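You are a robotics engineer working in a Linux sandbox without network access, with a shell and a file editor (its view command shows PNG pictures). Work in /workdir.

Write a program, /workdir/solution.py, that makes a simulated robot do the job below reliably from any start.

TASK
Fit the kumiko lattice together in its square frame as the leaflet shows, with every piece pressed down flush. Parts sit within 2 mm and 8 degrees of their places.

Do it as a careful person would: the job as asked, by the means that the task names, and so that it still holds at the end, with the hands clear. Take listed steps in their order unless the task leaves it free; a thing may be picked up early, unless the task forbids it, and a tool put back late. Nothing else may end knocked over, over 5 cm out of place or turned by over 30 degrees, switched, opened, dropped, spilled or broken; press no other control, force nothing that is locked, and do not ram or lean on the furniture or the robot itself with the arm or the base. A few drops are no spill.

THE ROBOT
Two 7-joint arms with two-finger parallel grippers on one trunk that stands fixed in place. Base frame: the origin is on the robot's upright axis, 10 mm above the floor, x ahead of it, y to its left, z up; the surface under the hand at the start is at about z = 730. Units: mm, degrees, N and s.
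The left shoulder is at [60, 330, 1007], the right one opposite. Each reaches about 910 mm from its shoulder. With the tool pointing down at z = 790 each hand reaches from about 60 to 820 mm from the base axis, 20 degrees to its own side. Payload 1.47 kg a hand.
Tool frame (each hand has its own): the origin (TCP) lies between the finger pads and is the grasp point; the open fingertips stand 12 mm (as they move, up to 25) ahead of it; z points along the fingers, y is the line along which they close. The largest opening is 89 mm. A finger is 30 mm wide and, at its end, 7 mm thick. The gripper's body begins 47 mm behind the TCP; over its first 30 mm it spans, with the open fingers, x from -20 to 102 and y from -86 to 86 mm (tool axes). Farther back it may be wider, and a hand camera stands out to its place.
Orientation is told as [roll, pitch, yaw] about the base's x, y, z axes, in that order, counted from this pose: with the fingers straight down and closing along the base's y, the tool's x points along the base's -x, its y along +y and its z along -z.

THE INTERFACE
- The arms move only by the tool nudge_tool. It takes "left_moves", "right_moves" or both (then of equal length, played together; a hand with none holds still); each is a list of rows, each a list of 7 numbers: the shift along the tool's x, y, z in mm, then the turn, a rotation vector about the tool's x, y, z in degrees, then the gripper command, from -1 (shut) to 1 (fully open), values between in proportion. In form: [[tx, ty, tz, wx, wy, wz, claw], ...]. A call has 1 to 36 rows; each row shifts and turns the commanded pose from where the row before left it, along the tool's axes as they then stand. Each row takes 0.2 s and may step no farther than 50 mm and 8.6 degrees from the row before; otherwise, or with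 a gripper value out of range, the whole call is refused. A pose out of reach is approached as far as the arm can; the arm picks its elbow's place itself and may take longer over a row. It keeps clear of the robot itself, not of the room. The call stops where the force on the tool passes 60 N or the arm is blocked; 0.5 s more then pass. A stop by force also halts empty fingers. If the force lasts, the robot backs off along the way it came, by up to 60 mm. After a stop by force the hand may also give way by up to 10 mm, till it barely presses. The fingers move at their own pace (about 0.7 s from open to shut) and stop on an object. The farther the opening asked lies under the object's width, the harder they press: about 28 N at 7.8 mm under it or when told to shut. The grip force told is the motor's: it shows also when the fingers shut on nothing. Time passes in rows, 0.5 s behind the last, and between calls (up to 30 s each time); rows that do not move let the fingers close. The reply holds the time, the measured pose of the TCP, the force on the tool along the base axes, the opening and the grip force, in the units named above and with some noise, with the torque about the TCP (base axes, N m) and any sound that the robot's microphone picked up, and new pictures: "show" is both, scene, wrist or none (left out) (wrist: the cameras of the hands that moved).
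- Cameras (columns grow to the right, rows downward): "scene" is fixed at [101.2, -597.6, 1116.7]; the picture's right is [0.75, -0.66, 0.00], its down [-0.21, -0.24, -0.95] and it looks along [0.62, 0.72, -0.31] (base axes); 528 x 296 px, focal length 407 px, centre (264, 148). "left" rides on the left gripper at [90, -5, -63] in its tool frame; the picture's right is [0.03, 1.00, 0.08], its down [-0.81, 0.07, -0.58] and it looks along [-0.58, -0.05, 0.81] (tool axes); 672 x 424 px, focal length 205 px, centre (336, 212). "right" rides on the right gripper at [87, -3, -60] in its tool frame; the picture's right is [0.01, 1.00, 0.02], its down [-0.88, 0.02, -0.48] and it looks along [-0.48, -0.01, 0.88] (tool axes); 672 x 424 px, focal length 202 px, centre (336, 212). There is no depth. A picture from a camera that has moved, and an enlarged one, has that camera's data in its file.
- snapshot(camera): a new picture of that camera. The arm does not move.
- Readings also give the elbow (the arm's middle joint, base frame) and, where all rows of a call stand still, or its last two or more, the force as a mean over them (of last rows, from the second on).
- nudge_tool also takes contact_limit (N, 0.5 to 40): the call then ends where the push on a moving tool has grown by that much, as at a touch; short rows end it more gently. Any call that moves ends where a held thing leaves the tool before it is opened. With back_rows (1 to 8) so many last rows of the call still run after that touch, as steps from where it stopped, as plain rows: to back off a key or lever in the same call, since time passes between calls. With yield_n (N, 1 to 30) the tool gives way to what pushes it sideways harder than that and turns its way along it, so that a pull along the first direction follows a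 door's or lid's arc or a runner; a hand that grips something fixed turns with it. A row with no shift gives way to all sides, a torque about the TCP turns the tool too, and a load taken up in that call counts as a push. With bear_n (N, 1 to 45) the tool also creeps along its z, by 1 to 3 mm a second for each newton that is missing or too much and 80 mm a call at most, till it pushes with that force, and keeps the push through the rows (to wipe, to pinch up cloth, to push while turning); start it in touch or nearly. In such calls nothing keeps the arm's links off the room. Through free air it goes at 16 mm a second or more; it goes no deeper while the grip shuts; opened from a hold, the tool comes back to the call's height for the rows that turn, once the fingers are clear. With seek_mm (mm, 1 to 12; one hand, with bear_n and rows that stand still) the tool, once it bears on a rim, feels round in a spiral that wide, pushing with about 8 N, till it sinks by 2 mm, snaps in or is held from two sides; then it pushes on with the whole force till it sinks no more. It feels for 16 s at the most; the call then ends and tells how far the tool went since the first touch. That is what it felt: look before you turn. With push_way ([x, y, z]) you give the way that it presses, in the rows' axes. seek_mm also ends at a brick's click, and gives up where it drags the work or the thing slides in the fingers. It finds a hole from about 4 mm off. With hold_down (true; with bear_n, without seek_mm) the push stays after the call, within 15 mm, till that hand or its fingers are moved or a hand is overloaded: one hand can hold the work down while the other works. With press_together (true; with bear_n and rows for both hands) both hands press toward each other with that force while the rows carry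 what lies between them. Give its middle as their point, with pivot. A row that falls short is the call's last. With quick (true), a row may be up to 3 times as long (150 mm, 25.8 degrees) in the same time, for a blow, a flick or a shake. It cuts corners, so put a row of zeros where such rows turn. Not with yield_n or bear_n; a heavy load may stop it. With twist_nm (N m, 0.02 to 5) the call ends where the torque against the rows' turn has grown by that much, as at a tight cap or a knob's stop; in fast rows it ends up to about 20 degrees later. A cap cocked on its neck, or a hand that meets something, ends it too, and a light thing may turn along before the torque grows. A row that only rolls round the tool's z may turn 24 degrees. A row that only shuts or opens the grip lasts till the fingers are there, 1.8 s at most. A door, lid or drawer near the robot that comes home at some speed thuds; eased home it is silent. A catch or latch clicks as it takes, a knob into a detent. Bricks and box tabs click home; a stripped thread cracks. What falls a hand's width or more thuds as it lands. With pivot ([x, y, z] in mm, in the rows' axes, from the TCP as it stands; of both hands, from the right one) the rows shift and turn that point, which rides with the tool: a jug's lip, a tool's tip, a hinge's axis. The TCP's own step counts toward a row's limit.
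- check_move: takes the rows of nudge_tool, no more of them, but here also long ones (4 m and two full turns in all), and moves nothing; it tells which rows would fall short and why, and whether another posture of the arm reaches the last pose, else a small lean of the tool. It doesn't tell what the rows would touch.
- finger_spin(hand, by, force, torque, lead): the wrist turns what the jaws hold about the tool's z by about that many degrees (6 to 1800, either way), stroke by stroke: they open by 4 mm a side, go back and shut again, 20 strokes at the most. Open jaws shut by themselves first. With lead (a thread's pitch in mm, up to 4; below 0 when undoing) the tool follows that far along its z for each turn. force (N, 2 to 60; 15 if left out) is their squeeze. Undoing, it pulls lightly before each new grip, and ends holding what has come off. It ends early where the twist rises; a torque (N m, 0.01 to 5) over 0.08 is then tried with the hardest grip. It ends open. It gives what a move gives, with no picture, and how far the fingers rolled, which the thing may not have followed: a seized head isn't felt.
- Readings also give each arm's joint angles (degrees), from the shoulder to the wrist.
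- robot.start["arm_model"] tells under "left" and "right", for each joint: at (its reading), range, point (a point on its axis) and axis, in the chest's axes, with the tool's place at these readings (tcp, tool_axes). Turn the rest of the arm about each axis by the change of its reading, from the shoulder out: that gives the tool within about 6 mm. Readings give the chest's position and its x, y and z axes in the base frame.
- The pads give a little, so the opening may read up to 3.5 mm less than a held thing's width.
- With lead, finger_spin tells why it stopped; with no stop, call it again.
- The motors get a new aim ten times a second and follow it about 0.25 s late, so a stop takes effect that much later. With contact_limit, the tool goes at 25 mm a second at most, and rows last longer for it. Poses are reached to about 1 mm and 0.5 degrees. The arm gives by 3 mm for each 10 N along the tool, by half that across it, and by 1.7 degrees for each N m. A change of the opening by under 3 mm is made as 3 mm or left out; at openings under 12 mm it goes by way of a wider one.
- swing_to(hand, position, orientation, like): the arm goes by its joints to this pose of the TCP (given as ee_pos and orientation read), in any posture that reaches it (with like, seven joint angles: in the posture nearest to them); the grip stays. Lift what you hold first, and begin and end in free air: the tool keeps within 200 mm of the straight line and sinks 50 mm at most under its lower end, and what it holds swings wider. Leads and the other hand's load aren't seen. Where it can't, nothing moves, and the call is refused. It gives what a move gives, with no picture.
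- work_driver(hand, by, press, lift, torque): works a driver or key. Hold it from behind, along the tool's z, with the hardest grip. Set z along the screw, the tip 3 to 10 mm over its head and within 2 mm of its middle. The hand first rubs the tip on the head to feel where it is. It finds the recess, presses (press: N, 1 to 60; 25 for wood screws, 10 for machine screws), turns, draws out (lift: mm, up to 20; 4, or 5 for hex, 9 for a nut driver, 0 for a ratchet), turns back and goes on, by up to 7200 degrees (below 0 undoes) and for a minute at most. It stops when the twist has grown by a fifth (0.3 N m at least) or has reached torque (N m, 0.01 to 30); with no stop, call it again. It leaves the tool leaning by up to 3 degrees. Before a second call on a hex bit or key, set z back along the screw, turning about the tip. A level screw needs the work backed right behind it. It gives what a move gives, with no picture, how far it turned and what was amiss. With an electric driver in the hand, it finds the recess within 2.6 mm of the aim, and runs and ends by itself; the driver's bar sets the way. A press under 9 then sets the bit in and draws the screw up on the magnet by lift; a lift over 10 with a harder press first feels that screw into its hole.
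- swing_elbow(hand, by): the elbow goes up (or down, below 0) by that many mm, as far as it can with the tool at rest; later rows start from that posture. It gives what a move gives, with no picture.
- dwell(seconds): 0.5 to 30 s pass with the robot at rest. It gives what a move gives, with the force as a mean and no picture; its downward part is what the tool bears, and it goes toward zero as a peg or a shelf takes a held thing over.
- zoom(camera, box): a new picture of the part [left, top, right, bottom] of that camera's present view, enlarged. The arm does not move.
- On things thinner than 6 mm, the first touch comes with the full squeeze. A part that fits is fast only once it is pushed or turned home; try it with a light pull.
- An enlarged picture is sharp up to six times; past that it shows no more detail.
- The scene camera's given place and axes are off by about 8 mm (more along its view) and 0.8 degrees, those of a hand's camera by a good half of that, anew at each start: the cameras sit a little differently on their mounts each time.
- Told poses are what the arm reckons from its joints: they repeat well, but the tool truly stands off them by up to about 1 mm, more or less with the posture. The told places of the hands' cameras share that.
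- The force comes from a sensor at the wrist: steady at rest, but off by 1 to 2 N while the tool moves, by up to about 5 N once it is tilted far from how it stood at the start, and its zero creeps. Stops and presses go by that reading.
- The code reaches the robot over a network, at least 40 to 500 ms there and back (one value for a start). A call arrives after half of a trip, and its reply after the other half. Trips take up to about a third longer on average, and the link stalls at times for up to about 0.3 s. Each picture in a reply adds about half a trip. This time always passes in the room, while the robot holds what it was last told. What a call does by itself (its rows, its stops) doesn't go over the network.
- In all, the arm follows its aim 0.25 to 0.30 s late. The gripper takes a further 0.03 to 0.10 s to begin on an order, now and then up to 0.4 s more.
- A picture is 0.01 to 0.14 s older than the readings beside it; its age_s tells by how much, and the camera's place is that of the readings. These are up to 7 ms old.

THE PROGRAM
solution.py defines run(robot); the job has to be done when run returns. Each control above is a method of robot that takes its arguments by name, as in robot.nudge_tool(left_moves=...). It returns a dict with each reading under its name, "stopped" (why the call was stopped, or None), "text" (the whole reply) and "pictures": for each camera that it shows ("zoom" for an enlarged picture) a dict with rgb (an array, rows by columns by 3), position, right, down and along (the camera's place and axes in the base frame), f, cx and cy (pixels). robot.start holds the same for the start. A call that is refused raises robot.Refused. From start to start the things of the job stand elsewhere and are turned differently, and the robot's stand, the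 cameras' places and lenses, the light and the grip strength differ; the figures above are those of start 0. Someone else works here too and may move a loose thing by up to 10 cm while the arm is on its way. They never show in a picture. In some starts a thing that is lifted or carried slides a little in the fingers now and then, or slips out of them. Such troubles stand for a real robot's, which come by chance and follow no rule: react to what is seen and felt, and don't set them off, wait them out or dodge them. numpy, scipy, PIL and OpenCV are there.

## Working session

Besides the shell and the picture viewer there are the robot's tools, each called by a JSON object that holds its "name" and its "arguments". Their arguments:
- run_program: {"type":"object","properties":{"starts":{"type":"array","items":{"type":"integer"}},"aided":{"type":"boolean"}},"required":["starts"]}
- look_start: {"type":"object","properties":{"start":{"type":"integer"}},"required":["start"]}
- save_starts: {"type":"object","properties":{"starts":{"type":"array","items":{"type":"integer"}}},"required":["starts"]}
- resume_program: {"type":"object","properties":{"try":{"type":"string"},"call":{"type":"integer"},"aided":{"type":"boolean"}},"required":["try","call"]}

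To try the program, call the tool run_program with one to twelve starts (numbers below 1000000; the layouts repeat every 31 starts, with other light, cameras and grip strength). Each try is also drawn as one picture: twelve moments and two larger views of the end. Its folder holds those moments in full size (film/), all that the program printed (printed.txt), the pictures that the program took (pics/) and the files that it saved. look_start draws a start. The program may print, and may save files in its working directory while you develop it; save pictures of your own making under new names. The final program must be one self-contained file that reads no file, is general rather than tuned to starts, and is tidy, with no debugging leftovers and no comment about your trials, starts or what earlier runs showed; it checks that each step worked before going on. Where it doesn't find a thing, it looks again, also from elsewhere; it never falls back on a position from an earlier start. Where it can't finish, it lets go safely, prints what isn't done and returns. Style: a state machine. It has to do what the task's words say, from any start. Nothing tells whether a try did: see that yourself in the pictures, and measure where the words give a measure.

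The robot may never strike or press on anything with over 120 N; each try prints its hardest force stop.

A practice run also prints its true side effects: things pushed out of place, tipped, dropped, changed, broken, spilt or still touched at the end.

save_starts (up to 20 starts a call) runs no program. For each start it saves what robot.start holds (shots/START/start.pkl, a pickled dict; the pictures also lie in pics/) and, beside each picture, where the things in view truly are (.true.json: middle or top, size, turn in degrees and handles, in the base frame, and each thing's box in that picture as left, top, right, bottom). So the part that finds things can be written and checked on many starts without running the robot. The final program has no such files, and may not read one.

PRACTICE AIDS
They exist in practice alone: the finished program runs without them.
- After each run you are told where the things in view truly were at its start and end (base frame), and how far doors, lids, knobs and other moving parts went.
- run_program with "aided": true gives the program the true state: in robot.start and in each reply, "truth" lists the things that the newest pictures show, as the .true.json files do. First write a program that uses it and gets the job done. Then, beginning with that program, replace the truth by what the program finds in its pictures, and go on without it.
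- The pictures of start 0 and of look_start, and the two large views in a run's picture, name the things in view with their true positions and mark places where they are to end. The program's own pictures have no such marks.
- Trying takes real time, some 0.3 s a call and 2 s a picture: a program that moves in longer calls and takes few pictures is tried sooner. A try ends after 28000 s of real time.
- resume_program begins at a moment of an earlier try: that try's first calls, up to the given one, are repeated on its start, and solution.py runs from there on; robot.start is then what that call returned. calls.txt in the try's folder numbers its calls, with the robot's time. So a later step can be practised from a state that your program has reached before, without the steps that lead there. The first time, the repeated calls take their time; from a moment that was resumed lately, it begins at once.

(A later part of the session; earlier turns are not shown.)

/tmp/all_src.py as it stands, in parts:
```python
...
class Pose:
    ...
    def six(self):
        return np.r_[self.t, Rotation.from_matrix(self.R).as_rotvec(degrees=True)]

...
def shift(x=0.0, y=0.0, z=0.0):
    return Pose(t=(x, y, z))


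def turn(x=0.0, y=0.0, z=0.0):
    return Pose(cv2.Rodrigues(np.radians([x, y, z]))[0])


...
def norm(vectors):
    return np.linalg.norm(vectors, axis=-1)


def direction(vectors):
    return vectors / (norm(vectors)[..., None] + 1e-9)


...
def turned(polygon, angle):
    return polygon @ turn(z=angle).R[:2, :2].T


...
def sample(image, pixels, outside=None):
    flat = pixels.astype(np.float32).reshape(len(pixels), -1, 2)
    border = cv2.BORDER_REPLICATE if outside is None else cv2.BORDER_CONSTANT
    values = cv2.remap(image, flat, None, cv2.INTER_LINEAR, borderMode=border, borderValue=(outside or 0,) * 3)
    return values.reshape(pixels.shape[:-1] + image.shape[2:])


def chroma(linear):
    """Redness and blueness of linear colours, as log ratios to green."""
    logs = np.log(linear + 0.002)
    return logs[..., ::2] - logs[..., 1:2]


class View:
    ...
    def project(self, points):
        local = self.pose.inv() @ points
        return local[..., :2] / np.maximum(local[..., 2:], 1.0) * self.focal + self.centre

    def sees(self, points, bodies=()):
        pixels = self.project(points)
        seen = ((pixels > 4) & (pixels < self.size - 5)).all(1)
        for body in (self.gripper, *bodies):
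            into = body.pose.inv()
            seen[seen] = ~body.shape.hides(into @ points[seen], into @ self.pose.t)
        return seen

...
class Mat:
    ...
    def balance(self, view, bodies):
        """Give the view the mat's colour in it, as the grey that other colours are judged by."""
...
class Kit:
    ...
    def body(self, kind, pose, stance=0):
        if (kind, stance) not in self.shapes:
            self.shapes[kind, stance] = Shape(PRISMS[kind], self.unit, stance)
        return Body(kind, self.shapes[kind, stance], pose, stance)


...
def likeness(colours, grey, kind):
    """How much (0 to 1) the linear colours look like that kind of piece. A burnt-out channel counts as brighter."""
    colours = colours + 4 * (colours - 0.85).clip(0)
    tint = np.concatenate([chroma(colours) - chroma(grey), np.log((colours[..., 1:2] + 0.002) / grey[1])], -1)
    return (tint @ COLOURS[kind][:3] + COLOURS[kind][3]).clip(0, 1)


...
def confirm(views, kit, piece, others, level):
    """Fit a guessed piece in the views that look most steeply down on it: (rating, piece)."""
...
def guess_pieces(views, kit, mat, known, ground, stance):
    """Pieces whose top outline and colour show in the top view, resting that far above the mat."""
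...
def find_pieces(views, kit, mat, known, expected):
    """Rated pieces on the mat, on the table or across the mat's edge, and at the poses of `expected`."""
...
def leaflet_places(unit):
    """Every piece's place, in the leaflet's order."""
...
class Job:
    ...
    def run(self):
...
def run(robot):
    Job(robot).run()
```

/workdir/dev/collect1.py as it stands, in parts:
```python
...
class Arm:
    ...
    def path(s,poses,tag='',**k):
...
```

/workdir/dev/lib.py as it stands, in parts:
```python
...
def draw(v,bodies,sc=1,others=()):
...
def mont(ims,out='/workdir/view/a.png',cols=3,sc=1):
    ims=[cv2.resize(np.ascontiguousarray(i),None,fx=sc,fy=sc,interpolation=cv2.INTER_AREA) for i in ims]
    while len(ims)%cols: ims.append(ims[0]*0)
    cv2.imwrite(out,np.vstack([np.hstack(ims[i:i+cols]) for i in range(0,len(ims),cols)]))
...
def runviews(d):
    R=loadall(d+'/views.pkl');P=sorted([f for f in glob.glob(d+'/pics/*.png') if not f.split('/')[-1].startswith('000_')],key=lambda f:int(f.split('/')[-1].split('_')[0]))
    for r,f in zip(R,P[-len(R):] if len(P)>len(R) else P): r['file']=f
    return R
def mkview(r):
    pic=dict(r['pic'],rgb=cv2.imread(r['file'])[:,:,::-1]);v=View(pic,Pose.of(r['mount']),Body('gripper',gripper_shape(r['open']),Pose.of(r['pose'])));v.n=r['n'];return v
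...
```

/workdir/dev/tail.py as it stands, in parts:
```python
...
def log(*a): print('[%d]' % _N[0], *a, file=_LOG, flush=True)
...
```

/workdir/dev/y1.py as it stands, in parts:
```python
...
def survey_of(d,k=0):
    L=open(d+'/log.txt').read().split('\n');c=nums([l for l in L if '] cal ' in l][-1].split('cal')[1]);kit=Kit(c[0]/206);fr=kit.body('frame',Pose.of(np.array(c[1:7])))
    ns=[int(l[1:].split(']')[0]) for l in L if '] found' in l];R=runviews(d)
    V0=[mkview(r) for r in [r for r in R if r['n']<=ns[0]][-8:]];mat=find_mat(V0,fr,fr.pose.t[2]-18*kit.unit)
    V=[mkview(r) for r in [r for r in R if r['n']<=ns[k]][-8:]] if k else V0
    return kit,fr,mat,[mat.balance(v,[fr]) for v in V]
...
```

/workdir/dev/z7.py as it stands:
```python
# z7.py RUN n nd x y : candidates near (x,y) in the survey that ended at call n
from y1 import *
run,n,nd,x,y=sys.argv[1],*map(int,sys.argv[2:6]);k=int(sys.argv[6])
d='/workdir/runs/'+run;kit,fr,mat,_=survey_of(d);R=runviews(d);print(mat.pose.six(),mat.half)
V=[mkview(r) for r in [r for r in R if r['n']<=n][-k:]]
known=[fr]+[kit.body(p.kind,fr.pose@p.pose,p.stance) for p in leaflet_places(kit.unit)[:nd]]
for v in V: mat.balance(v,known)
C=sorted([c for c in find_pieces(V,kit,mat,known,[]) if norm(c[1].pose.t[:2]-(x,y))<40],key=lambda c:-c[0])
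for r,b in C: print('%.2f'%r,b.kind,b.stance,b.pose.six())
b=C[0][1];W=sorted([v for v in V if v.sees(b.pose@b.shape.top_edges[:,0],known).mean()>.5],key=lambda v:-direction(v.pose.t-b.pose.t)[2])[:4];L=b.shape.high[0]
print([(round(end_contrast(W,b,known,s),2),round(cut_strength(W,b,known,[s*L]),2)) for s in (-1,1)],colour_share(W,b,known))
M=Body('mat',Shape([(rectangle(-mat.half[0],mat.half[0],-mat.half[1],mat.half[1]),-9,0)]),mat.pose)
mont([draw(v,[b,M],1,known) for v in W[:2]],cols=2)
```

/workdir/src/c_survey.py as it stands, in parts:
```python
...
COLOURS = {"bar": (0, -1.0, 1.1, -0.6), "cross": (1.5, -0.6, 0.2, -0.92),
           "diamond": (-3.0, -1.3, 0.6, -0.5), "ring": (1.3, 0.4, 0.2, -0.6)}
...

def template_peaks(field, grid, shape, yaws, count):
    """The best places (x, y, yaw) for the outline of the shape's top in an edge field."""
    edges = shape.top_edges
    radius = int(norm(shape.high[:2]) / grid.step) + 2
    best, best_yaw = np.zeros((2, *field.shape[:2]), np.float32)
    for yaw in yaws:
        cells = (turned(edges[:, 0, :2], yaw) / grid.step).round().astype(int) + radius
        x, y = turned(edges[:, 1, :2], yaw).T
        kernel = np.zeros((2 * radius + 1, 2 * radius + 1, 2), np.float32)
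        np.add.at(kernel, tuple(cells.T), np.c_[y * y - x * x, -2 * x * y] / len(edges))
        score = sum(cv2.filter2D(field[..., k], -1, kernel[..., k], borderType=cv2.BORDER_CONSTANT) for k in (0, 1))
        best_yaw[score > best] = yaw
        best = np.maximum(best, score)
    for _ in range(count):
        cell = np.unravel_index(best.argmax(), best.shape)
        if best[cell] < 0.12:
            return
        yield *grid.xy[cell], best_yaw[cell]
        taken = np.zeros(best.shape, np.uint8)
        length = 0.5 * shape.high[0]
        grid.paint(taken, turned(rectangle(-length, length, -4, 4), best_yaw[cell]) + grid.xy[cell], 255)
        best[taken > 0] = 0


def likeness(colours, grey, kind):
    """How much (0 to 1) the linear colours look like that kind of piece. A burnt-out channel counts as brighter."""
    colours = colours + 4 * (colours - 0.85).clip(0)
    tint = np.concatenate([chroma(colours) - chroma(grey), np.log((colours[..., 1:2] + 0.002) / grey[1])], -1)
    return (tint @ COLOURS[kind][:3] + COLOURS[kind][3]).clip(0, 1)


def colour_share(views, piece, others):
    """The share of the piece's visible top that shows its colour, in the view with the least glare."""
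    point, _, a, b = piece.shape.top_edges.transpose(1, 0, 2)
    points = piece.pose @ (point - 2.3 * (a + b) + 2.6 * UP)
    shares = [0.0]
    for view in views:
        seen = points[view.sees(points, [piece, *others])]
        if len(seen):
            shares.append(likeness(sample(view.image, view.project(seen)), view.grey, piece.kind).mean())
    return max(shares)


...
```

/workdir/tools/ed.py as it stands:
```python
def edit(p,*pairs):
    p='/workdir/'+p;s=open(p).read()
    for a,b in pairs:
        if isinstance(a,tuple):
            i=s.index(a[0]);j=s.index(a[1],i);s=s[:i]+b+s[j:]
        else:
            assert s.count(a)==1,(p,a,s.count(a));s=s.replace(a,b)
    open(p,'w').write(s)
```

```bash
cd /workdir && ./build.sh && cat dev/lib.py dev/lay.py dev/tv.py dev/v.py; cat tools/lg.sh tools/ev.py; grep -n "found\|NOTE\|TROUBLE" runs/021_start256/log.txt | cut -c1-220 | head -50
```

```text
1756 solution.py
import os;os.environ["OMP_NUM_THREADS"]=os.environ["OPENBLAS_NUM_THREADS"]="1"
import glob,pickle,time,sys,json
src=''.join(open(f).read() for f in sorted(glob.glob('/workdir/src/[a-y]_*.py')))
open('/tmp/all_src.py','w').write(src)
exec(compile(src,'/tmp/all_src.py','exec'))
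np.set_printoptions(precision=2,suppress=True,linewidth=200)
def rgb8(v): return (255*v.image**(1/2.2)).clip(0,255).astype(np.uint8)[:,:,::-1].copy()
def draw(v,bodies,sc=1,others=()):
    im=cv2.resize(rgb8(v),None,fx=sc,fy=sc,interpolation=cv2.INTER_CUBIC)
    m=cv2.resize(v.mask([v.gripper]).astype(np.uint8),None,fx=sc,fy=sc)
    cv2.drawContours(im,cv2.findContours(m,cv2.RETR_LIST,cv2.CHAIN_APPROX_SIMPLE)[0],-1,(255,128,0),1)
    for b in bodies:
        p=visible_edges(v,b,[*bodies,*others])[0]
        if len(p):
            for q in (v.project(p)+.5)*sc-.5: cv2.circle(im,tuple((q*16).astype(int)),10,(255,255,0),-1,cv2.LINE_AA,4)
    return im[::-1,::-1]
def mont(ims,out='/workdir/view/a.png',cols=3,sc=1):
    ims=[cv2.resize(np.ascontiguousarray(i),None,fx=sc,fy=sc,interpolation=cv2.INTER_AREA) for i in ims]
    while len(ims)%cols: ims.append(ims[0]*0)
    cv2.imwrite(out,np.vstack([np.hstack(ims[i:i+cols]) for i in range(0,len(ims),cols)]))
def recview(r,mount=Pose()): return View(r['pic'],mount,Body('gripper',gripper_shape(r['open']),Pose(r['R'],r['p'])))
KN={'long bar':'bar','cross piece':'cross','green diamond':'diamond'}
def truth_bodies(T,u):
    out=[]
    for x in T[1:]:
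        k=KN.get(x['name'],'ring' if 'ring' in x['name'] else None)
        if k is None: continue
        st=180 if x['tilt']>90 and k in('bar','cross') else 0
        out.append(Body(k,Shape(PRISMS[k],u,st),shift(*x['centre'])@turn(z=x['yaw']),st))
    return out
def loadall(f):
    out=[]
    with open(f,'rb') as h:
        while True:
            try: out.append(pickle.load(h))
            except Exception: return out
def runviews(d):
    R=loadall(d+'/views.pkl');P=sorted([f for f in glob.glob(d+'/pics/*.png') if not f.split('/')[-1].startswith('000_')],key=lambda f:int(f.split('/')[-1].split('_')[0]))
    for r,f in zip(R,P[-len(R):] if len(P)>len(R) else P): r['file']=f
    return R
def mkview(r):
    pic=dict(r['pic'],rgb=cv2.imread(r['file'])[:,:,::-1]);v=View(pic,Pose.of(r['mount']),Body('gripper',gripper_shape(r['open']),Pose.of(r['pose'])));v.n=r['n'];return v
NS=[]
def log(*a): print(*a)
# offline layouts from the saved truths (first 16 things) + mat from the survey dataset
from lib import *
def layout(s,rng=None):
    T={}
    for c in ('scene','left','right'):
        for x in json.load(open(f'/workdir/shots/{s}/pics/000_{c}.true.json'))['things']: T[tuple(x['centre'])]=x
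    T=list(T.values());F=[x for x in T if 'frame' in x['name']][0];u=F['size'][0]/206;kit=Kit(u)
    level=F['foot_top_z'][0]
    fr=kit.body('frame',shift(*F['centre'][:2],level+18*u)@turn(z=wrap(F['yaw'],90)))
    d=f'/workdir/runs/010_start{124+s%31}';u0,f0,_=pickle.load(open(d+'/cal.pkl','rb'));mp,half,P=pickle.load(open(d+'/found.pkl','rb'))
    mp=np.array(mp);mp[2]=level;mp[:2]+=fr.pose.t[:2]-f0[:2];mat=Mat(Pose.of(mp),half);loose=[]
    for x in T:
        k=KN.get(x['name'],'ring' if 'ring' in x['name'] else None)
        if k:
            st=180 if x['tilt']>135 and k in STRIPS else 90 if 45<x['tilt']<135 else 0
            z=level+8*u if abs(x['foot_top_z'][0]-level)<2 else x['centre'][2]
            loose.append(kit.body(k,shift(*x['centre'][:2],z)@turn(z=x['yaw']),st));loose[-1].tilt=x['tilt']
    return kit,mat,fr,loose
def top(bodies,mat=None,label='',sc=.55,extra=()):
    im=np.full((int(480*sc),int(1100*sc),3),255,np.uint8);P=lambda p:((np.c_[550-p[:,1],900-p[:,0]])*sc*16).astype(np.int32)
    if mat: cv2.polylines(im,[P(mat.pose@np.c_[rectangle(-mat.half[0],mat.half[0],-mat.half[1],mat.half[1]),np.zeros(4)])],True,(150,150,150),1,cv2.LINE_AA,4)
    for b in bodies: cv2.fillConvexPoly(im,P(b.outline()),{'frame':(90,90,120),'diamond':(0,160,0),'ring':(0,0,200)}.get(b.kind,{0:(0,140,255),180:(200,80,0),90:(255,0,255)}[b.stance]),cv2.LINE_AA,4)
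    cv2.putText(im,label,(5,18),0,.6,(0,0,0),1);return im
if __name__=='__main__':
    ims=[]
    for s in map(int,sys.argv[1:]):
        kit,mat,fr,loose=layout(s);ims.append(top([fr]+loose,mat,f'{s} n={len(loose)} u={kit.unit:.2f}',.36))
        print(s,[(b.kind,b.tilt) for b in loose if 2<b.tilt<178],end=' ')
    mont(ims,cols=4)
# tv.py RUN x y half z n1 n2 ..: top views (from the survey that ended at call n) round (x,y)
from lib import *
d='/workdir/runs/'+sys.argv[1];x,y,h,z=map(float,sys.argv[2:6]);R=runviews(d);ims=[]
for n in map(int,sys.argv[6:]):
    V=[mkview(r) for r in [r for r in R if r['n']<=n][-8:]];P=Grid((x-h,y-h),(x+h,y+h),h/190).at_height(z)
    v=max(V,key=lambda v:direction(v.pose.t-(x,y,z))[2]*np.isfinite(v.colours_at(P)).mean()**.3)
    ims.append((255*np.nan_to_num(v.colours_at(P))**(1/2.2)).astype(np.uint8)[::-1,::-1,::-1])
mont(ims,cols=min(4,len(ims)))
# v.py RUN scale cols n1 n2 [RUN2 n..] : views with the fitted bodies drawn (negative n: bare)
from lib import *
sc=float(sys.argv[2]);cols=int(sys.argv[3]);ims=[]
for a in sys.argv[1:2]+sys.argv[4:]:
    if 'start' in a: d='/workdir/runs/'+a;R={r['n']:r for r in runviews(d)};F=loadall(d+'/fits.pkl');continue
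    n=min(R,key=lambda k:abs(k-abs(int(a))));v=mkview(R[n]);B=[]
    for f in F:
        if n in f['views'] and int(a)>0: k=Kit(f['unit']);B+=[k.body(x[0],Pose.of(x[2]),x[1]) for x in f['after']]
    im=np.ascontiguousarray(draw(v,B)[::-1,::-1]);cv2.putText(im,f'{d[-3:]} {n}',(5,25),0,.9,(0,0,255),2);ims.append(im)
mont(ims,cols=cols,sc=sc)
#!/bin/sh
# lg.sh run from to : compact log
awk -v a=$2 -v b=$3 '{n=substr($1,2)+0; if(n>=a&&n<=b)print}' /workdir/runs/$1/log.txt | sed "s/ q \[[^]]*\]//; s/ ey-*[0-9]*//; s/ M \[[^]]*\]//; s/'contact_limit': //; s/, / /g; s/  */ /g; s/ (left hand)//; s/ (right hand)//; s/ nudge//" | cut -c1-170
#!/usr/bin/env python
# ev.py BATCH : one line per start: events, extremes
import sys,re,glob
for d in sorted(glob.glob(f'/workdir/runs/{sys.argv[1]}*')):
    v=[];p=[];i=[];w=0;h=[];ev=[];t=0;F=0
    for l in open(d+'/log.txt'):
        m=re.match(r'\[(\d+)\] (.*)',l)
        if not m: continue
        n,s=m.groups();f=[float(x) for x in re.findall(r'-?\d+\.?\d*(?:e[-+]?\d+)?',s)]
        if s.startswith('RES seen'): v.append(f[0])
        elif s.startswith('RES press'): p.append(f[0])
        elif s.startswith('RES inspect'): i.append((f[6],sum(x*x for x in f[:3])**.5))
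        elif s.startswith('RES wiggle') and f[0]>1.7: ev.append(f'w{f[0]}@{n}')
        elif s.startswith('held vs') and (f[0]**2+f[2]**2)**.5>2.5: ev.append(f'slid{f[2]:.0f}@{n}')
        elif s.startswith('STATE') and s.split()[1] in ('shove','set_down','hand_over'): ev.append(f'{s.split()[1]}@{n}')
        elif s.startswith('found'): ev.append(f'found{f[0]:.0f}')
        elif s.startswith('NOTE review'): ev.append('rev%.2f'%f[0])
        elif s.startswith(('TROUBLE','NOTE')): ev.append('{%s %s}'%(n,s[:80]))
        elif ' t ' in s and ' F [' in s: t=float(s.split(' t ')[1].split()[0]);F=max(F,sum(float(x)**2 for x in s.split(' F [')[1].split(']')[0].split(','))**.5)
    last=open(d+'/printed.txt').read().strip().split('\n')[-1][:60]
    print(d.split('start')[1],f'[{n}] {t:.0f}s F{F:.0f}','v%.2f'%min(v,default=9),'p%.1f..%.1f'%(min(p,default=0),max(p,default=0)),'i%.2f/%.1f'%(min([x[0] for x in i],default=9),max([x[1] for x in i],default=0)),' '.join(ev),'=>',last)
63:[53] found 17 [('d', 0, 0.65), ('c', 180, 0.62), ('d', 0, 0.62)] [('c', 90, 0.19), ('c', 180, 0.18)]
82:[61] NOTE inject
84:[62] TROUBLE the piece slipped out of the fingers
104:[85] found 17 [('d', 0, 0.65), ('c', 180, 0.62), ('c', 180, 0.62)] [('c', 90, 0.19), ('c', 180, 0.18)]
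215:[159] found 16 [('c', 180, 0.63), ('c', 180, 0.61), ('b', 0, 0.47)] [('c', 90, 0.21), ('c', 180, 0.17)]
286:[201] NOTE inject
288:[202] TROUBLE the piece slipped out of the fingers
308:[225] found 15 [('c', 180, 0.62), ('b', 90, 0.61), ('c', 180, 0.6)] [('c', 90, 0.18), ('c', 180, 0.17)]
383:[263] NOTE inject
385:[264] TROUBLE the piece slipped out of the fingers
405:[287] found 13 [('d', 0, 0.64), ('c', 180, 0.63), ('c', 180, 0.63)] [('b', 180, 0.44), ('b', 90, 0.33)]
421:[311] found 14 [('d', 0, 0.65), ('d', 0, 0.64), ('b', 90, 0.56)] [('b', 180, 0.13), ('b', 90, 0.11)]
473:[354] found 13 [('c', 0, 0.64), ('c', 180, 0.59), ('c', 180, 0.57)] [('b', 180, 0.13), ('b', 90, 0.11)]
489:[378] found 13 [('d', 0, 0.65), ('d', 0, 0.65), ('c', 180, 0.65)] [('c', 180, 0.16), ('b', 180, 0.12)]
490:[378] NOTE stray bar 180 [ 660. -281.  762.] tilt 21 r 0.04
491:[378] NOTE stray bar 180 [ 627. -227.  754.] tilt 22 r 0.01
493:[378] TROUBLE no piece for the right long bar is to be seen
512:[400] found 13 [('c', 180, 0.65), ('d', 0, 0.63), ('c', 180, 0.62)] [('c', 180, 0.16), ('b', 180, 0.12)]
528:[424] found 13 [('d', 0, 0.66), ('d', 0, 0.66), ('d', 0, 0.64)] [('c', 90, 0.13), ('b', 180, 0.11)]
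529:[424] NOTE stray bar 180 [ 650. -238.  749.] tilt 3 r 0.02
530:[424] NOTE stray bar 90 [ 667. -280.  761.] tilt 28 r 0.02
532:[424] TROUBLE no piece for the right long bar is to be seen
551:[446] found 13 [('c', 0, 0.65), ('c', 180, 0.64), ('c', 180, 0.62)] [('c', 90, 0.13), ('b', 180, 0.11)]
567:[470] found 13 [('d', 0, 0.68), ('c', 0, 0.67), ('d', 0, 0.66)] [('c', 90, 0.16), ('c', 180, 0.13)]
568:[470] NOTE stray bar 90 [ 666. -280.  758.] tilt 26 r 0.05
569:[470] NOTE stray bar 180 [ 535. -211.  752.] tilt 24 r 0.02
571:[470] TROUBLE no piece for the right long bar is to be seen
590:[492] found 13 [('c', 0, 0.65), ('c', 180, 0.64), ('c', 180, 0.64)] [('c', 90, 0.16), ('c', 180, 0.13)]
606:[516] found 13 [('c', 0, 0.67), ('d', 0, 0.66), ('c', 0, 0.65)] [('c', 90, 0.16), ('b', 180, 0.12)]
607:[516] NOTE stray bar 180 [ 650. -237.  751.] tilt 2 r 0.02
608:[516] NOTE stray bar 180 [ 558. -332.  745.] tilt 5 r 0.01
610:[516] TROUBLE no piece for the right long bar is to be seen
629:[538] found 13 [('c', 180, 0.64), ('c', 0, 0.63), ('c', 180, 0.62)] [('c', 90, 0.16), ('b', 180, 0.12)]
645:[562] found 13 [('c', 180, 0.66), ('d', 0, 0.65), ('c', 180, 0.63)] [('c', 90, 0.19), ('b', 90, 0.11)]
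646:[562] NOTE stray bar 180 [ 662. -272.  756.] tilt 31 r 0.09
647:[562] NOTE stray bar 90 [ 531. -208.  757.] tilt 30 r 0.02
649:[562] TROUBLE no piece for the right long bar is to be seen
668:[584] found 13 [('c', 180, 0.64), ('c', 180, 0.63), ('c', 0, 0.61)] [('c', 90, 0.19), ('b', 90, 0.11)]
684:[608] found 13 [('c', 180, 0.66), ('d', 0, 0.65), ('c', 0, 0.62)] [('c', 90, 0.15), ('c', 180, 0.11)]
685:[608] NOTE stray bar 90 [ 665. -279.  759.] tilt 3 r 0.02
686:[608] NOTE stray bar 180 [528. 198. 752.] tilt 1 r 0.02
688:[608] TROUBLE no piece for the right long bar is to be seen
```

```bash
cd /workdir && tools/lg.sh 021_start256 311 335 | head -60; cd dev && python tv.py 021_start256 560 150 220 760 311 354 378
```

```text
[311] fit fit_lattice frame 4 moved [-0.23 -0.08 -0.15 0.05 -0.07 -0.02] sup 0.71
[311] found 14 [('d' 0 0.65) ('d' 0 0.64) ('b' 90 0.56)] [('b' 180 0.13) ('b' 90 0.11)]
[311] STATE choose left long bar
[311] STATE begin left long bar
[311] STATE approach left long bar
[311] plan R l0 d6 m-42 c2.2 op 25.5 at [545.2 101.4 747.2 -0. -0. -82.7]
[312] . l 9 t 737.6 [520.2 220.3 979.8] [0.1 0.1 179.7] F [-0.3 -0.1 0.3] op 88.8 g 0.1 
[313] . l swing 0 t 739.8 [410.6 349.2 1000.2] [0.1 0.1 179.8] F [-0.2 -0.1 0.3] op 88.8 g 0.1 
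[314] . r 18 t 744.7 [540.5 144.1 795.5] [0.0 -0.2 97.4] F [-0.8 -0.3 -0.5] op 25.6 g 0.0 
[315] fit refit bar 1 moved [ 0.07 -0.67 0.38 -0.01 -0. 0.07] sup 0.73
[315] fit refit bar 1 moved [-0.76 0.57 0.56 -0.01 -0.02 0. ] sup 0.62
[315] fit refit bar 1 moved [ 0.25 -0.68 0.91 -0.35 -0.25 0.05] sup 0.75
[315] fit refit bar 1 moved [-2.25 0.52 1.55 -1.64 -0.27 0.04] sup 0.67
[315] RES seen 0.56
[315] STATE grasp left long bar
[316] . r 2 t 745.9 [538.9 143.7 791.1] [0.0 -0.2 97.4] F [-0.7 -0.5 -0.4] op 26.0 g 0.0 
[317] . r 3 {3.0} t 747.1 [539.6 143.8 780.1] [0.2 0.3 97.4] F [-0.7 -0.3 -0.2] op 26.0 g 0.1 
[318] . r 6 {3.0} t 749.0 [538.1 143.7 769.7] [-0.5 0.0 97.4] F [-0.9 -0.3 -0.3] op 26.0 g 0.1 
[319] . r 2 t 750.4 [538.1 143.6 769.7] [-0.5 0.1 97.4] F [-0.9 -0.4 -0.2] op 16.8 g 28.4 
[320] . r 3 t 751.6 [538.1 143.6 777.7] [-0.5 0.0 97.4] F [-0.8 -0.2 -0.5] op 16.8 g 27.9 
[320] STATE hand_over left long bar
[321] . r 20 t 756.2 [540.0 -15.8 840.6] [-44.9 -0.5 179.8] F [-0.6 -0.4 -0.6] op 16.8 g 28.0 
[322] . l 13 t 760.7 [589.6 77.7 900.2] [45.0 -0.5 179.8] F [-0.5 -0.2 -0.4] op 24.8 g 0.1 
[323] . l 3 t 761.9 [587.4 34.2 858.6] [45.1 -0.5 179.8] F [0.3 0.1 -0.1] op 24.8 g 0.0 
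[324] . l 10 {4.0} t 764.5 [588.6 13.4 837.4] [45.1 -0.5 179.8] F [-0.1 0.0 0.0] op 24.8 g 0.1 
[325] . l 2 t 765.7 [588.6 13.3 837.5] [45.1 -0.5 179.7] F [-0.2 0.2 0.2] op 8.4 g 27.5 
[326] . r 2 t 767.0 [539.9 -15.3 840.3] [-44.9 -0.6 179.9] F [-0.6 -0.1 -0.6] op 20.8 g 0.1 
[327] . r 7 t 769.0 [540.0 -79.4 904.1] [-44.9 -0.4 179.7] F [-0.7 -0.2 -0.5] op 20.8 g 0.0 
[327] STATE choose left long bar
[327] STATE relay left long bar
[328] . r 13 t 772.2 [520.1 -220.4 979.9] [-0.2 0.0 180.0] F [-0.7 -0.2 -0.5] op 20.8 g 0.1 
[329] . r swing 0 t 774.9 [410.3 -350.0 999.8] [0.1 0.1 179.9] F [-0.9 -0.2 -0.6] op 20.8 g 0.1 
[330] . l 20 t 779.5 [527.2 159.7 795.8] [0.0 0.0 90.4] F [-0.3 -0.2 0.6] op 8.4 g 28.0 
[331] . l 4 {2.5} t 781.0 [527.5 159.9 782.4] [0.0 0.0 89.9] F [-0.3 -0.1 0.7] op 8.4 g 27.9 
[331] STATE set_down left long bar
[332] . l 13 {2.5} t 783.3 [528.4 160.2 770.1] [0.0 0.1 89.9] F [0.1 -0.3 1.0] op 8.4 g 28.2 S 9: TOUCH; 
[333] . l 2 t 784.5 [527.2 160.3 770.5] [0.0 0.1 89.9] F [-0.2 -0.2 0.4] op 12.4 g 0.1 
[334] . l 4 t 786.0 [527.4 160.5 788.7] [-0.1 0.1 89.9] F [-0.3 -0.2 0.4] op 12.4 g 0.0 
[334] STATE choose left long bar
[334] STATE survey left long bar
[335] . l 19 t 790.4 [521.0 219.9 979.4] [0.0 -0.2 -180.0] F [-0.1 -0.3 0.4] op 12.4 g 0.0 
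```

View /workdir/view/a.png

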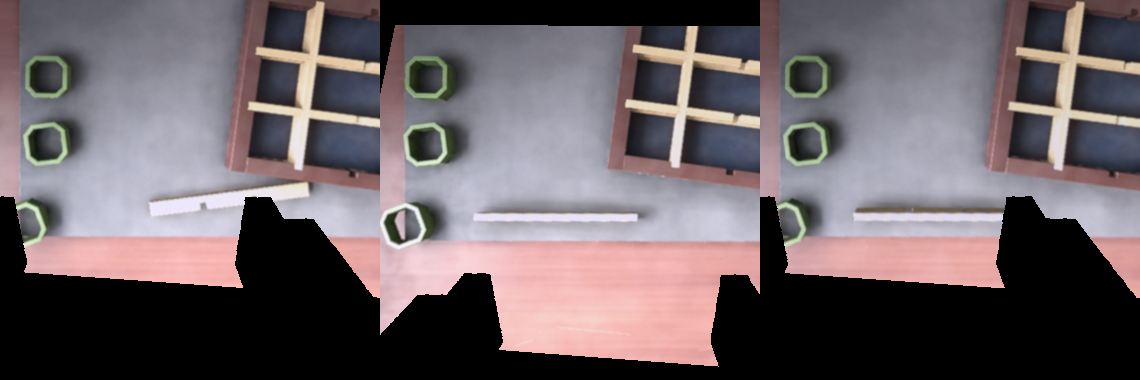

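```bash
cd /workdir/dev && cat > z8.py <<'EOF'
from y1 import *
d='/workdir/runs/021_start256';kit,fr,mat,_=survey_of(d);R=runviews(d)
V=[mkview(r) for r in [r for r in R if r['n']<=378][-18:]]
known=[fr]+[kit.body(p.kind,fr.pose@p.pose,p.stance) for p in leaflet_places(kit.unit)[:3]]
for v in V: mat.balance(v,known)
b=kit.body('bar',shift(528,166,mat.pose.t[2]+8*kit.unit)@turn(z=-90),180)
P=b.pose@np.array([(x,0,b.shape.high[2]) for x in range(-80,81,20)]);ims=[]
for v in V:
    s=v.sees(P,known)
    if s.sum()>2:
        c=sample(v.image,v.project(P[s]));print(v.n,s.sum(),direction(v.pose.t-b.pose.t),c.mean(0),v.grey,likeness(c,v.grey,'bar').mean().round(2));ims.append(draw(v,[]))
mont(ims,cols=3,sc=.55)
EOF
python z8.py
```

```text
338 5 [ 0.12 -0.67  0.74] [0.99 0.92 0.99] [0.45 0.38 0.41] 0.53
348 9 [ 0.14 -0.22  0.96] [0.82 0.78 0.95] [0.35 0.33 0.39] 0.0
354 9 [0.13 0.38 0.91] [0.84 0.8  0.95] [0.31 0.31 0.36] 0.05
358 7 [ 0.34 -0.55  0.76] [0.96 0.86 0.99] [0.32 0.26 0.27] 0.21
366 3 [-0.15 -0.68  0.72] [1.   0.98 1.  ] [0.57 0.51 0.56] 0.65
370 6 [ 0.37 -0.36  0.86] [0.76 0.72 0.88] [0.23 0.22 0.24] 0.47
372 8 [0.38 0.1  0.92] [0.76 0.72 0.88] [0.21 0.21 0.24] 0.62
374 9 [0.32 0.57 0.76] [0.73 0.66 0.55] [0.1  0.1  0.11] 1.0
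376 9 [-0.19  0.46  0.87] [0.91 0.85 0.84] [0.33 0.34 0.4 ] 0.59
378 9 [-0.21 -0.19  0.96] [0.8  0.76 0.92] [0.43 0.42 0.5 ] 0.0
```

View /workdir/view/a.png

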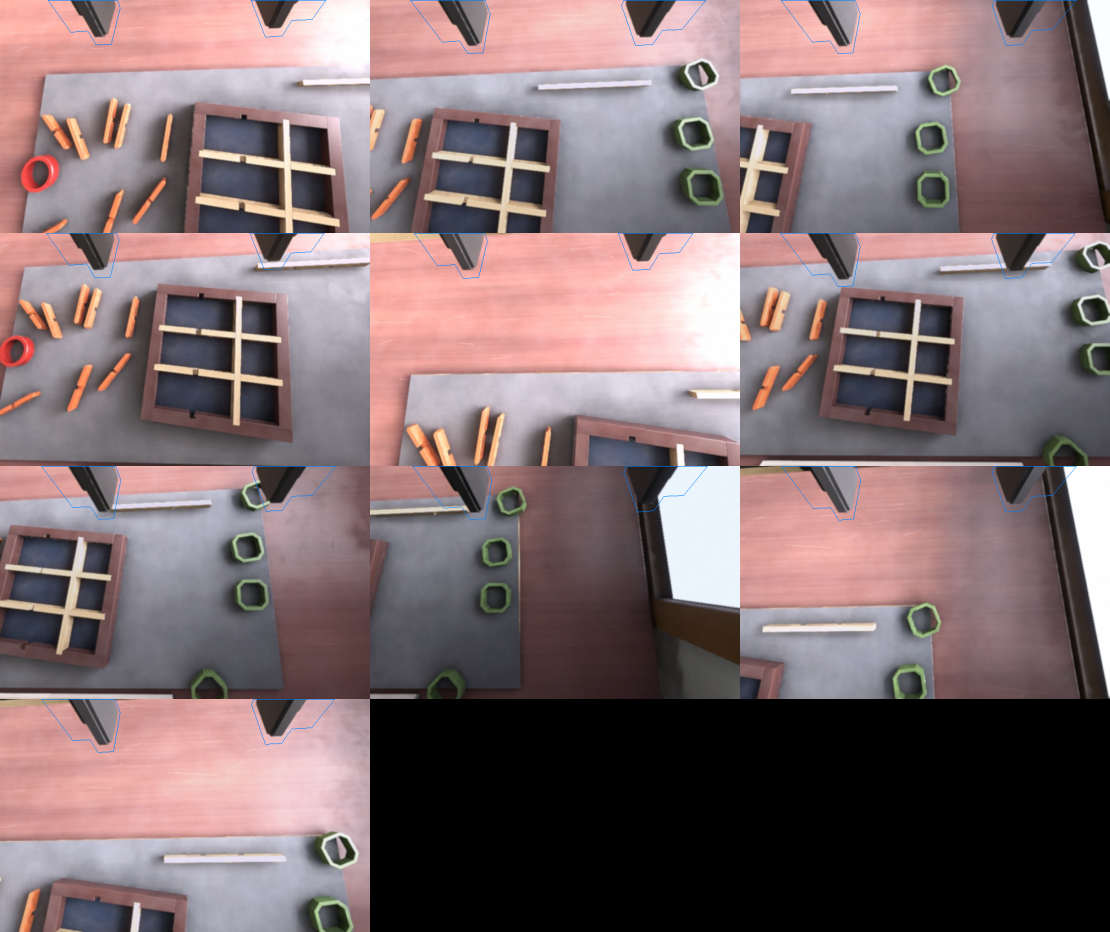

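```bash
cd /workdir && cat dev/z3.py dev/z6.py; ls runs | tr '\n' ' '; python - <<'EOF'
import sys;sys.path.insert(0,'tools')
from ed import edit
edit('src/c_survey.py',(('def likeness(','def colour_share'),'''def likeness(colours, grey, kind):
    """How much (0 to 1) the linear colours look like that kind of piece.

    A burnt-out channel counts as brighter, and glare may turn any piece white.
    """
    glare = (2.5 * (colours.min(-1) - 0.55)).clip(0, 0.4)
    colours = colours + 4 * (colours - 0.85).clip(0)
    tint = np.concatenate([chroma(colours) - chroma(grey), np.log((colours[..., 1:2] + 0.002) / grey[1])], -1)
    return (tint @ COLOURS[kind][:3] + COLOURS[kind][3]).clip(glare, 1)


'''))
EOF
cd dev; python z7.py 021_start256 354 3 528 166 8;python z7.py 021_start256 378 3 528 166 18
```

```text
# all survey candidates with features -> RUN/cand.pkl
from y1 import *
import lib
for d in sys.argv[1:]:
    try: kit,fr,mat,V=survey_of(d)
    except Exception as e: continue
    lib.best_pieces=lambda rated,known: rated
    C=lib.find_pieces(V,kit,mat,[fr],[]);s=int(d.split('start')[1])
    P=pickle.load(open(f'/workdir/runs/010_start{124+s%31}/found.pkl','rb'))[2];T=[kit.body(k,Pose.of(p),st) for k,st,p in P];out=[]
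    for r,b in C:
        tid=[i for i,t in enumerate(T) if t.kind==b.kind and norm((t.pose.t-b.pose.t)[:2])<5 and t.stance==b.stance]
        ov=any(gap(b.outline(),t.outline())<-2 for t in T)
        out.append((b.kind,b.stance,tid[0] if tid else -1 if not ov else -2,r,getattr(b,'feat',None),b.pose.six()))
    pickle.dump(out,open(d+'/cand.pkl','wb'))
import glob,pickle,numpy as np
np.set_printoptions(precision=2,suppress=True,linewidth=200)
for k in ('bar','cross','diamond','ring'):
  T=[];F=[]
  for f in sorted(glob.glob('/workdir/runs/*/cand.pkl')):
    if '155' in f or '017_' in f: continue
    C=[x for x in pickle.load(open(f,'rb')) if x[0]==k]
    T+=[max(x[3] for x in C if x[2]==i) for i in {x[2] for x in C} if i>=0];F+=[x[3] for x in C if x[2]==-1]
  print(k,np.sort(T)[:5],np.sort(F)[::-1][:5])
002_start1 003_start0 004_start0 005_start0 006_start0 008_start10 008_start11 008_start3 008_start4 008_start5 008_start62 009_start1 010_start124 010_start125 010_start126 010_start127 010_start128 010_start129 010_start130 010_start131 010_start132 010_start133 010_start134 010_start135 011_start1 012_start126 012_start128 012_start130 013_start125 013_start126 013_start128 013_start130 014_start155 014_start156 014_start157 014_start158 014_start159 014_start160 014_start161 014_start162 014_start163 014_start164 014_start165 014_start166 017_start193 017_start196 017_start197 018_start220 018_start224 018_start227 019_start217 019_start222 019_start223 019_start225 019_start226 019_start251 020_start249 020_start250 020_start252 020_start254 021_start248 021_start253 021_start256 021_start259 [665.77 -14.65 742.98   0.     0.     0.  ] [168.  370.5]
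[665.77 -14.65 742.98   0.     0.     0.  ] [168.  370.5]Traceback (most recent call last):
  File "/workdir/dev/z7.py", line 10, in <module>
    b=C[0][1];W=sorted([v for v in V if v.sees(b.pose@b.shape.top_edges[:,0],known).mean()>.5],key=lambda v:-direction(v.pose.t-b.pose.t)[2])[:4];L=b.shape.high[0]
      ~^^^
IndexError: list index out of range
Traceback (most recent call last):
  File "/workdir/dev/z7.py", line 10, in <module>
    b=C[0][1];W=sorted([v for v in V if v.sees(b.pose@b.shape.top_edges[:,0],known).mean()>.5],key=lambda v:-direction(v.pose.t-b.pose.t)[2])[:4];L=b.shape.high[0]
      ~^^^
IndexError: list index out of range
```

```bash
cd /workdir/dev && cat > z8.py <<'EOF'
from y1 import *
import lib
d='/workdir/runs/021_start256';kit,fr,mat,_=survey_of(d);R=runviews(d)
V=[mkview(r) for r in [r for r in R if r['n']<=354][-8:]]
known=[fr]+[kit.body(p.kind,fr.pose@p.pose,p.stance) for p in leaflet_places(kit.unit)[:3]]
for v in V: mat.balance(v,known)
tp=lib.template_peaks;ims=[]
def tp2(field,grid,shape,yaws,count):
    if shape.high[0]>80: ims.append((255*norm(field)).clip(0,255).astype(np.uint8)[::-1,::-1])
    return tp(field,grid,shape,yaws,count)
lib.template_peaks=tp2
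for g in guess_pieces(V,kit,mat,known,0,180):
    if g.kind=='bar': print(g.pose.six(),confirm(V,kit,g,known,True)[0])
mont(ims,cols=1)
EOF
python z8.py
```

```text
[ 843.77 -142.15  751.25    0.      0.    -90.  ] 0.10156363339302625
[ 834.77 -140.65  751.25    0.      0.    -90.  ] 0.11079054750931873
[843.77 -83.65 751.25   0.     0.   -90.  ] 0.030240287237673052
[834.77 -80.65 751.25   0.     0.   -90.  ] 0.028434640106615852
```

View /workdir/view/a.png

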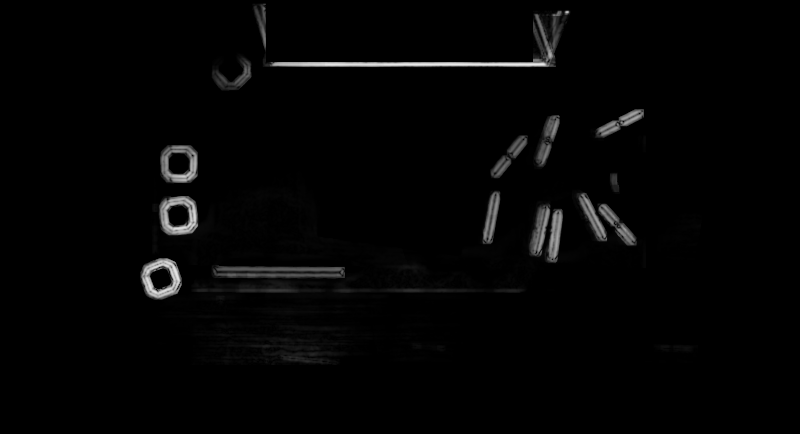

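```bash
cd /workdir && python - <<'EOF'
import sys;sys.path.insert(0,'tools')
from ed import edit
edit('src/c_survey.py',(('def template_peaks(','        best_yaw[score > best]'),'''def edge_match(field, grid, edges, yaw):
    """How well (0 to 1) these edges of a shape, turned by the yaw, lie on the edge field at each of its cells."""
    cells = (turned(edges[:, 0, :2], yaw) / grid.step).round().astype(int)
    x, y = turned(edges[:, 1, :2], yaw).T
    half = abs(cells).max(0)
    kernel = np.zeros((*(2 * half + 1), 2), np.float32)
    np.add.at(kernel, tuple((cells + half).T), np.c_[y * y - x * x, -2 * x * y] / len(edges))
    return sum(cv2.filter2D(field[..., k], -1, kernel[..., k], borderType=cv2.BORDER_CONSTANT) for k in (0, 1)).clip(0)


def template_peaks(field, grid, shape, yaws, count):
    """The best places (x, y, yaw) for the outline of the shape's top in an edge field; both its sides must show."""
    left = shape.top_edges[:, 0, 1] > 0
    best, best_yaw = np.zeros((2, *field.shape[:2]), np.float32)
    for yaw in yaws:
        score = np.sqrt(np.multiply(*(edge_match(field, grid, shape.top_edges[side], yaw) for side in (left, ~left))))
'''))
EOF
cd dev; time python z7.py 021_start256 354 3 528 166 8; rm -f ../runs/*/cand.pkl; D=$(ls -d ../runs/014* ../runs/018* ../runs/019* ../runs/02*); (echo $D | xargs -n 4 -P 2 timeout 560 python z3.py > /tmp/z3.out 2>&1; python z6.py >> /tmp/z3.out) ; cat /tmp/z3.out
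```

```text
[665.77 -14.65 742.98   0.     0.     0.  ] [168.  370.5]
0.40 bar 180 [527.61 165.86 751.24  -0.01   0.01 -90.02]
[(np.float32(0.9), np.float64(0.57)), (np.float32(2.16), np.float64(0.7))] 0.6012409652982441
Still running in the background as job /tmp/bash_jobs.1000/d91443929cc0 (pid 7213).
real	0m54.069s
user	0m53.564s
sys	0m0.600s
```

```bash
cd /workdir/dev; cat /tmp/z3.out; python - <<'EOF'
import glob,pickle
for f in sorted(glob.glob('/workdir/runs/*/cand.pkl')):
    C=pickle.load(open(f,'rb'));print(f.split('start')[1][:3],len({x[2] for x in C if x[2]>=0 and x[3]>.42}),end='; ')
EOF
cat > /tmp/prof.py <<'EOF'
import sys;sys.path.insert(0,'/workdir/dev')
from y1 import *
import cProfile,pstats
t=time.time();kit,fr,mat,V=survey_of('/workdir/runs/021_start256');print(time.time()-t)
cProfile.run('find_pieces(V,kit,mat,[fr],[])','/tmp/p');pstats.Stats('/tmp/p').sort_stats('cumtime').print_stats(14)
EOF
python /tmp/prof.py | cut -c1-150 | grep -v '^$'
```

```text
bar [0.58 0.58 0.59 0.63 0.63] [0.36 0.29 0.29 0.17 0.16]
cross [0.49 0.5  0.51 0.52 0.52] [0.43 0.37 0.36 0.36 0.36]
diamond [0.44 0.53 0.53 0.56 0.56] []
ring [0.6  0.61 0.62 0.66 0.66] []
155 9; 156 17; 157 17; 158 16; 159 17; 160 17; 161 17; 162 17; 163 17; 164 17; 165 17; 166 17; 220 17; 224 17; 227 17; 217 17; 222 17; 223 17; 225 17; 226 17; 251 16; 249 17; 250 17; 252 17; 254 17; 248 17; 253 17; 256 17; 259 17; 1.8985621929168701
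Tue Jan  5 06:09:48 2027    /tmp/p
         1205822 function calls (1205792 primitive calls) in 52.305 seconds
   Ordered by: cumulative time
   List reduced from 238 to 14 due to restriction <14>
   ncalls  tottime  percall  cumtime  percall filename:lineno(function)
        1    0.000    0.000   52.305   52.305 {built-in method builtins.exec}
        1    0.000    0.000   52.304   52.304 <string>:1(<module>)
        1    0.001    0.001   52.304   52.304 /tmp/all_src.py:668(find_pieces)
      147    0.064    0.000   46.081    0.313 /tmp/all_src.py:632(guess_pieces)
      159    0.575    0.004   34.958    0.220 /tmp/all_src.py:530(template_peaks)
     2367    0.043    0.000   34.366    0.015 /tmp/all_src.py:535(<genexpr>)
     1578    0.095    0.000   34.323    0.022 /tmp/all_src.py:520(edge_match)
     1578    0.352    0.000   33.745    0.021 {built-in method builtins.sum}
     4734    0.018    0.000   33.393    0.007 /tmp/all_src.py:527(<genexpr>)
     3156   33.374    0.011   33.374    0.011 {filter2D}
    81575    8.650    0.000    8.650    0.000 {method 'reduce' of 'numpy.ufunc' objects}
       68    0.003    0.000    6.216    0.091 /tmp/all_src.py:602(confirm)
      124    1.963    0.016    5.980    0.048 /tmp/all_src.py:318(fit)
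      342    0.834    0.002    5.664    0.017 /tmp/all_src.py:549(likeness)
```

```bash
cd /workdir/dev; python - <<'EOF'
import glob,pickle,numpy as np
np.set_printoptions(precision=1,suppress=True,linewidth=200)
for r in ('014_start158','019_start251'):
    C=pickle.load(open(f'/workdir/runs/{r}/cand.pkl','rb'))
    for x in sorted([x for x in C if x[0]=='cross' and x[3]>.4],key=lambda x:x[5][1]): print(x[1],x[2],round(x[3],2),x[5])
    print()
for f in sorted(glob.glob('/workdir/runs/*/cand.pkl')):
    for x in pickle.load(open(f,'rb')):
        if x[2]==-1 and x[3]>.3 and '155' not in f: print(f.split('start')[1][:3],x[0],x[1],round(x[3],2),x[5])
EOF
```

```text
0 4 0.67 [ 752.  -396.7  756.4   -0.     0.     9.3]
180 15 0.61 [ 641.2 -290.7  765.5    0.     0.    11.4]
180 15 0.61 [ 641.2 -290.7  765.4    0.     0.    11.4]
180 16 0.68 [ 641.5 -260.8  765.4    0.     0.    22.4]
0 14 0.62 [ 771.5 -207.5  765.3    0.     0.    60.1]
0 14 0.62 [ 771.5 -207.5  765.3    0.     0.    60.1]
180 13 0.66 [ 665.5 -205.2  765.3   -0.     0.    13.6]
180 10 0.65 [ 646.1 -174.6  765.2   -0.    -0.    15.7]
0 7 0.65 [ 755.6 -161.4  765.2   -0.    -0.    16.4]

0 4 0.55 [ 751.6 -396.9  757.1   -0.    -0.     9.1]
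180 15 0.56 [ 640.5 -291.1  766.2   -0.    -0.    11.4]
180 16 0.6 [ 641.  -261.1  766.1   -0.     0.    22.4]
0 14 0.56 [ 771.  -208.   766.1    0.     0.    60.3]
180 13 0.61 [ 665.  -205.6  766.1   -0.    -0.    13.6]
180 10 0.59 [ 645.4 -174.9  765.9    0.    -0.    15.6]
0 7 0.66 [ 755.1 -162.   766.1   -0.    -0.    16.4]

156 cross 180 0.33 [ 449.4 -534.4  742.8   -0.    -0.     2.8]
156 cross 90 0.3 [ 442.9 -555.6  737.1    0.    -0.   177.7]
156 cross 90 0.34 [ 444.1 -543.1  737.1    0.     0.   175.8]
159 cross 180 0.36 [ 420.9 -595.6  753.6   -0.    -0.     3.4]
220 bar 180 0.36 [ 482.1 -557.3  756.1    0.     0.     6.4]
225 cross 180 0.36 [ 453.7 -553.   741.9   -0.     0.     5.8]
249 cross 180 0.36 [826.4 244.9 746.3  10.5 -10.2 -89.7]
249 cross 180 0.36 [ 454.5 -527.5  743.2    0.     0.     2.6]
252 cross 180 0.43 [ 403.4 -596.1  753.4   -0.    -0.     1.2]
248 cross 180 0.37 [ 455.1 -447.   740.1   -0.    -0.     1.7]
```

```bash
cd /workdir/dev; python - <<'EOF'
import glob,pickle,numpy as np
np.set_printoptions(precision=1,suppress=True,linewidth=200)
P=pickle.load(open('/workdir/runs/010_start127/found.pkl','rb'));print(P[0],P[1])
for i,p in enumerate(P[2]):
    if p[0]=='cross': print(i,p[1],p[2])
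for r in ('014_start158','019_start251'):
    C=pickle.load(open(f'/workdir/runs/{r}/cand.pkl','rb'))
    for x in sorted([x for x in C if x[0]=='cross' and .15<x[3]<.4],key=lambda x:x[5][1]): print(x[1],x[2],round(x[3],2),x[5])
    print()
EOF
grep found ../runs/014_start158/log.txt ../runs/019_start251/log.txt | cut -c1-200 | head -5
```

```text
[698.2 -20.5 756.3   0.    0.    5. ] [168.  352.5]
4 0 [ 752.4 -398.2  755.7   -0.    -0.     9. ]
7 0 [ 755.9 -162.4  764.3   -0.    -0.    16.3]
10 180 [ 646.1 -175.5  764.9   -0.    -0.    15.6]
12 0 [ 843.5 -371.6  761.1    7.3    4.9  -72.2]
13 180 [ 665.7 -206.1  764.8   -0.     0.    13.6]
14 0 [ 772.  -208.5  764.5    0.     0.    60.4]
15 180 [ 641.5 -291.8  764.9    0.    -0.    11.4]
16 180 [ 641.7 -261.8  764.8   -0.     0.    22.4]
90 -2 0.36 [ 752.4 -401.9  751.1    0.     0.     7.3]
90 -1 0.26 [ 751.  -385.3  751.1   -0.    -0.     5.6]
90 -2 0.15 [ 644.4 -285.1  760.     0.    -0.   174.9]
90 -2 0.19 [ 666.4 -210.5  759.9   -0.    -0.  -166.2]
90 -2 0.2 [ 773.5 -210.   760.1   -0.    -0.  -116.1]

90 -1 0.18 [ 414.2 -578.7  751.9   -0.    -0.     3.9]
180 -1 0.16 [ 424.4 -576.4  757.    -0.    -0.     4. ]
90 -1 0.18 [ 416.8 -574.8  751.9   -0.     0.   179. ]
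90 -1 0.15 [ 524.8 -566.4  751.9    0.    -0.     7.3]
90 -1 0.22 [ 752.8 -410.1  751.8   -0.    -0.  -170.7]
90 -2 0.25 [ 751.9 -402.   751.9    0.     0.     6.6]
90 -2 0.16 [401.4 363.  751.9  -0.   -0.  -85.7]

../runs/014_start158/log.txt:[40] found 17 [('c', 0, np.float64(0.64)), ('c', 0, np.float64(0.61)), ('c', 180, np.float64(0.61))] [('b', 90, np.float64(0.53)), ('b', 90, np.float64(0.51))]
../runs/019_start251/log.txt:[50] found 16 [('c', 0, 0.56), ('c', 180, 0.56), ('c', 0, 0.54)] [('b', 90, 0.33), ('b', 90, 0.29)]
../runs/019_start251/log.txt:[74] found 16 [('c', 180, 0.56), ('c', 180, 0.55), ('c', 0, 0.52)] [('b', 90, 0.33), ('b', 90, 0.3)]
../runs/019_start251/log.txt:[313] found 9 [('c', 180, 0.59), ('c', 180, 0.58), ('d', 0, 0.56)] [('c', 90, 0.08), ('c', 90, 0.04)]
../runs/019_start251/log.txt:[337] found 9 [('d', 0, 0.56), ('c', 180, 0.56), ('c', 180, 0.55)] [('c', 0, 0.16), ('c', 90, 0.05)]
```

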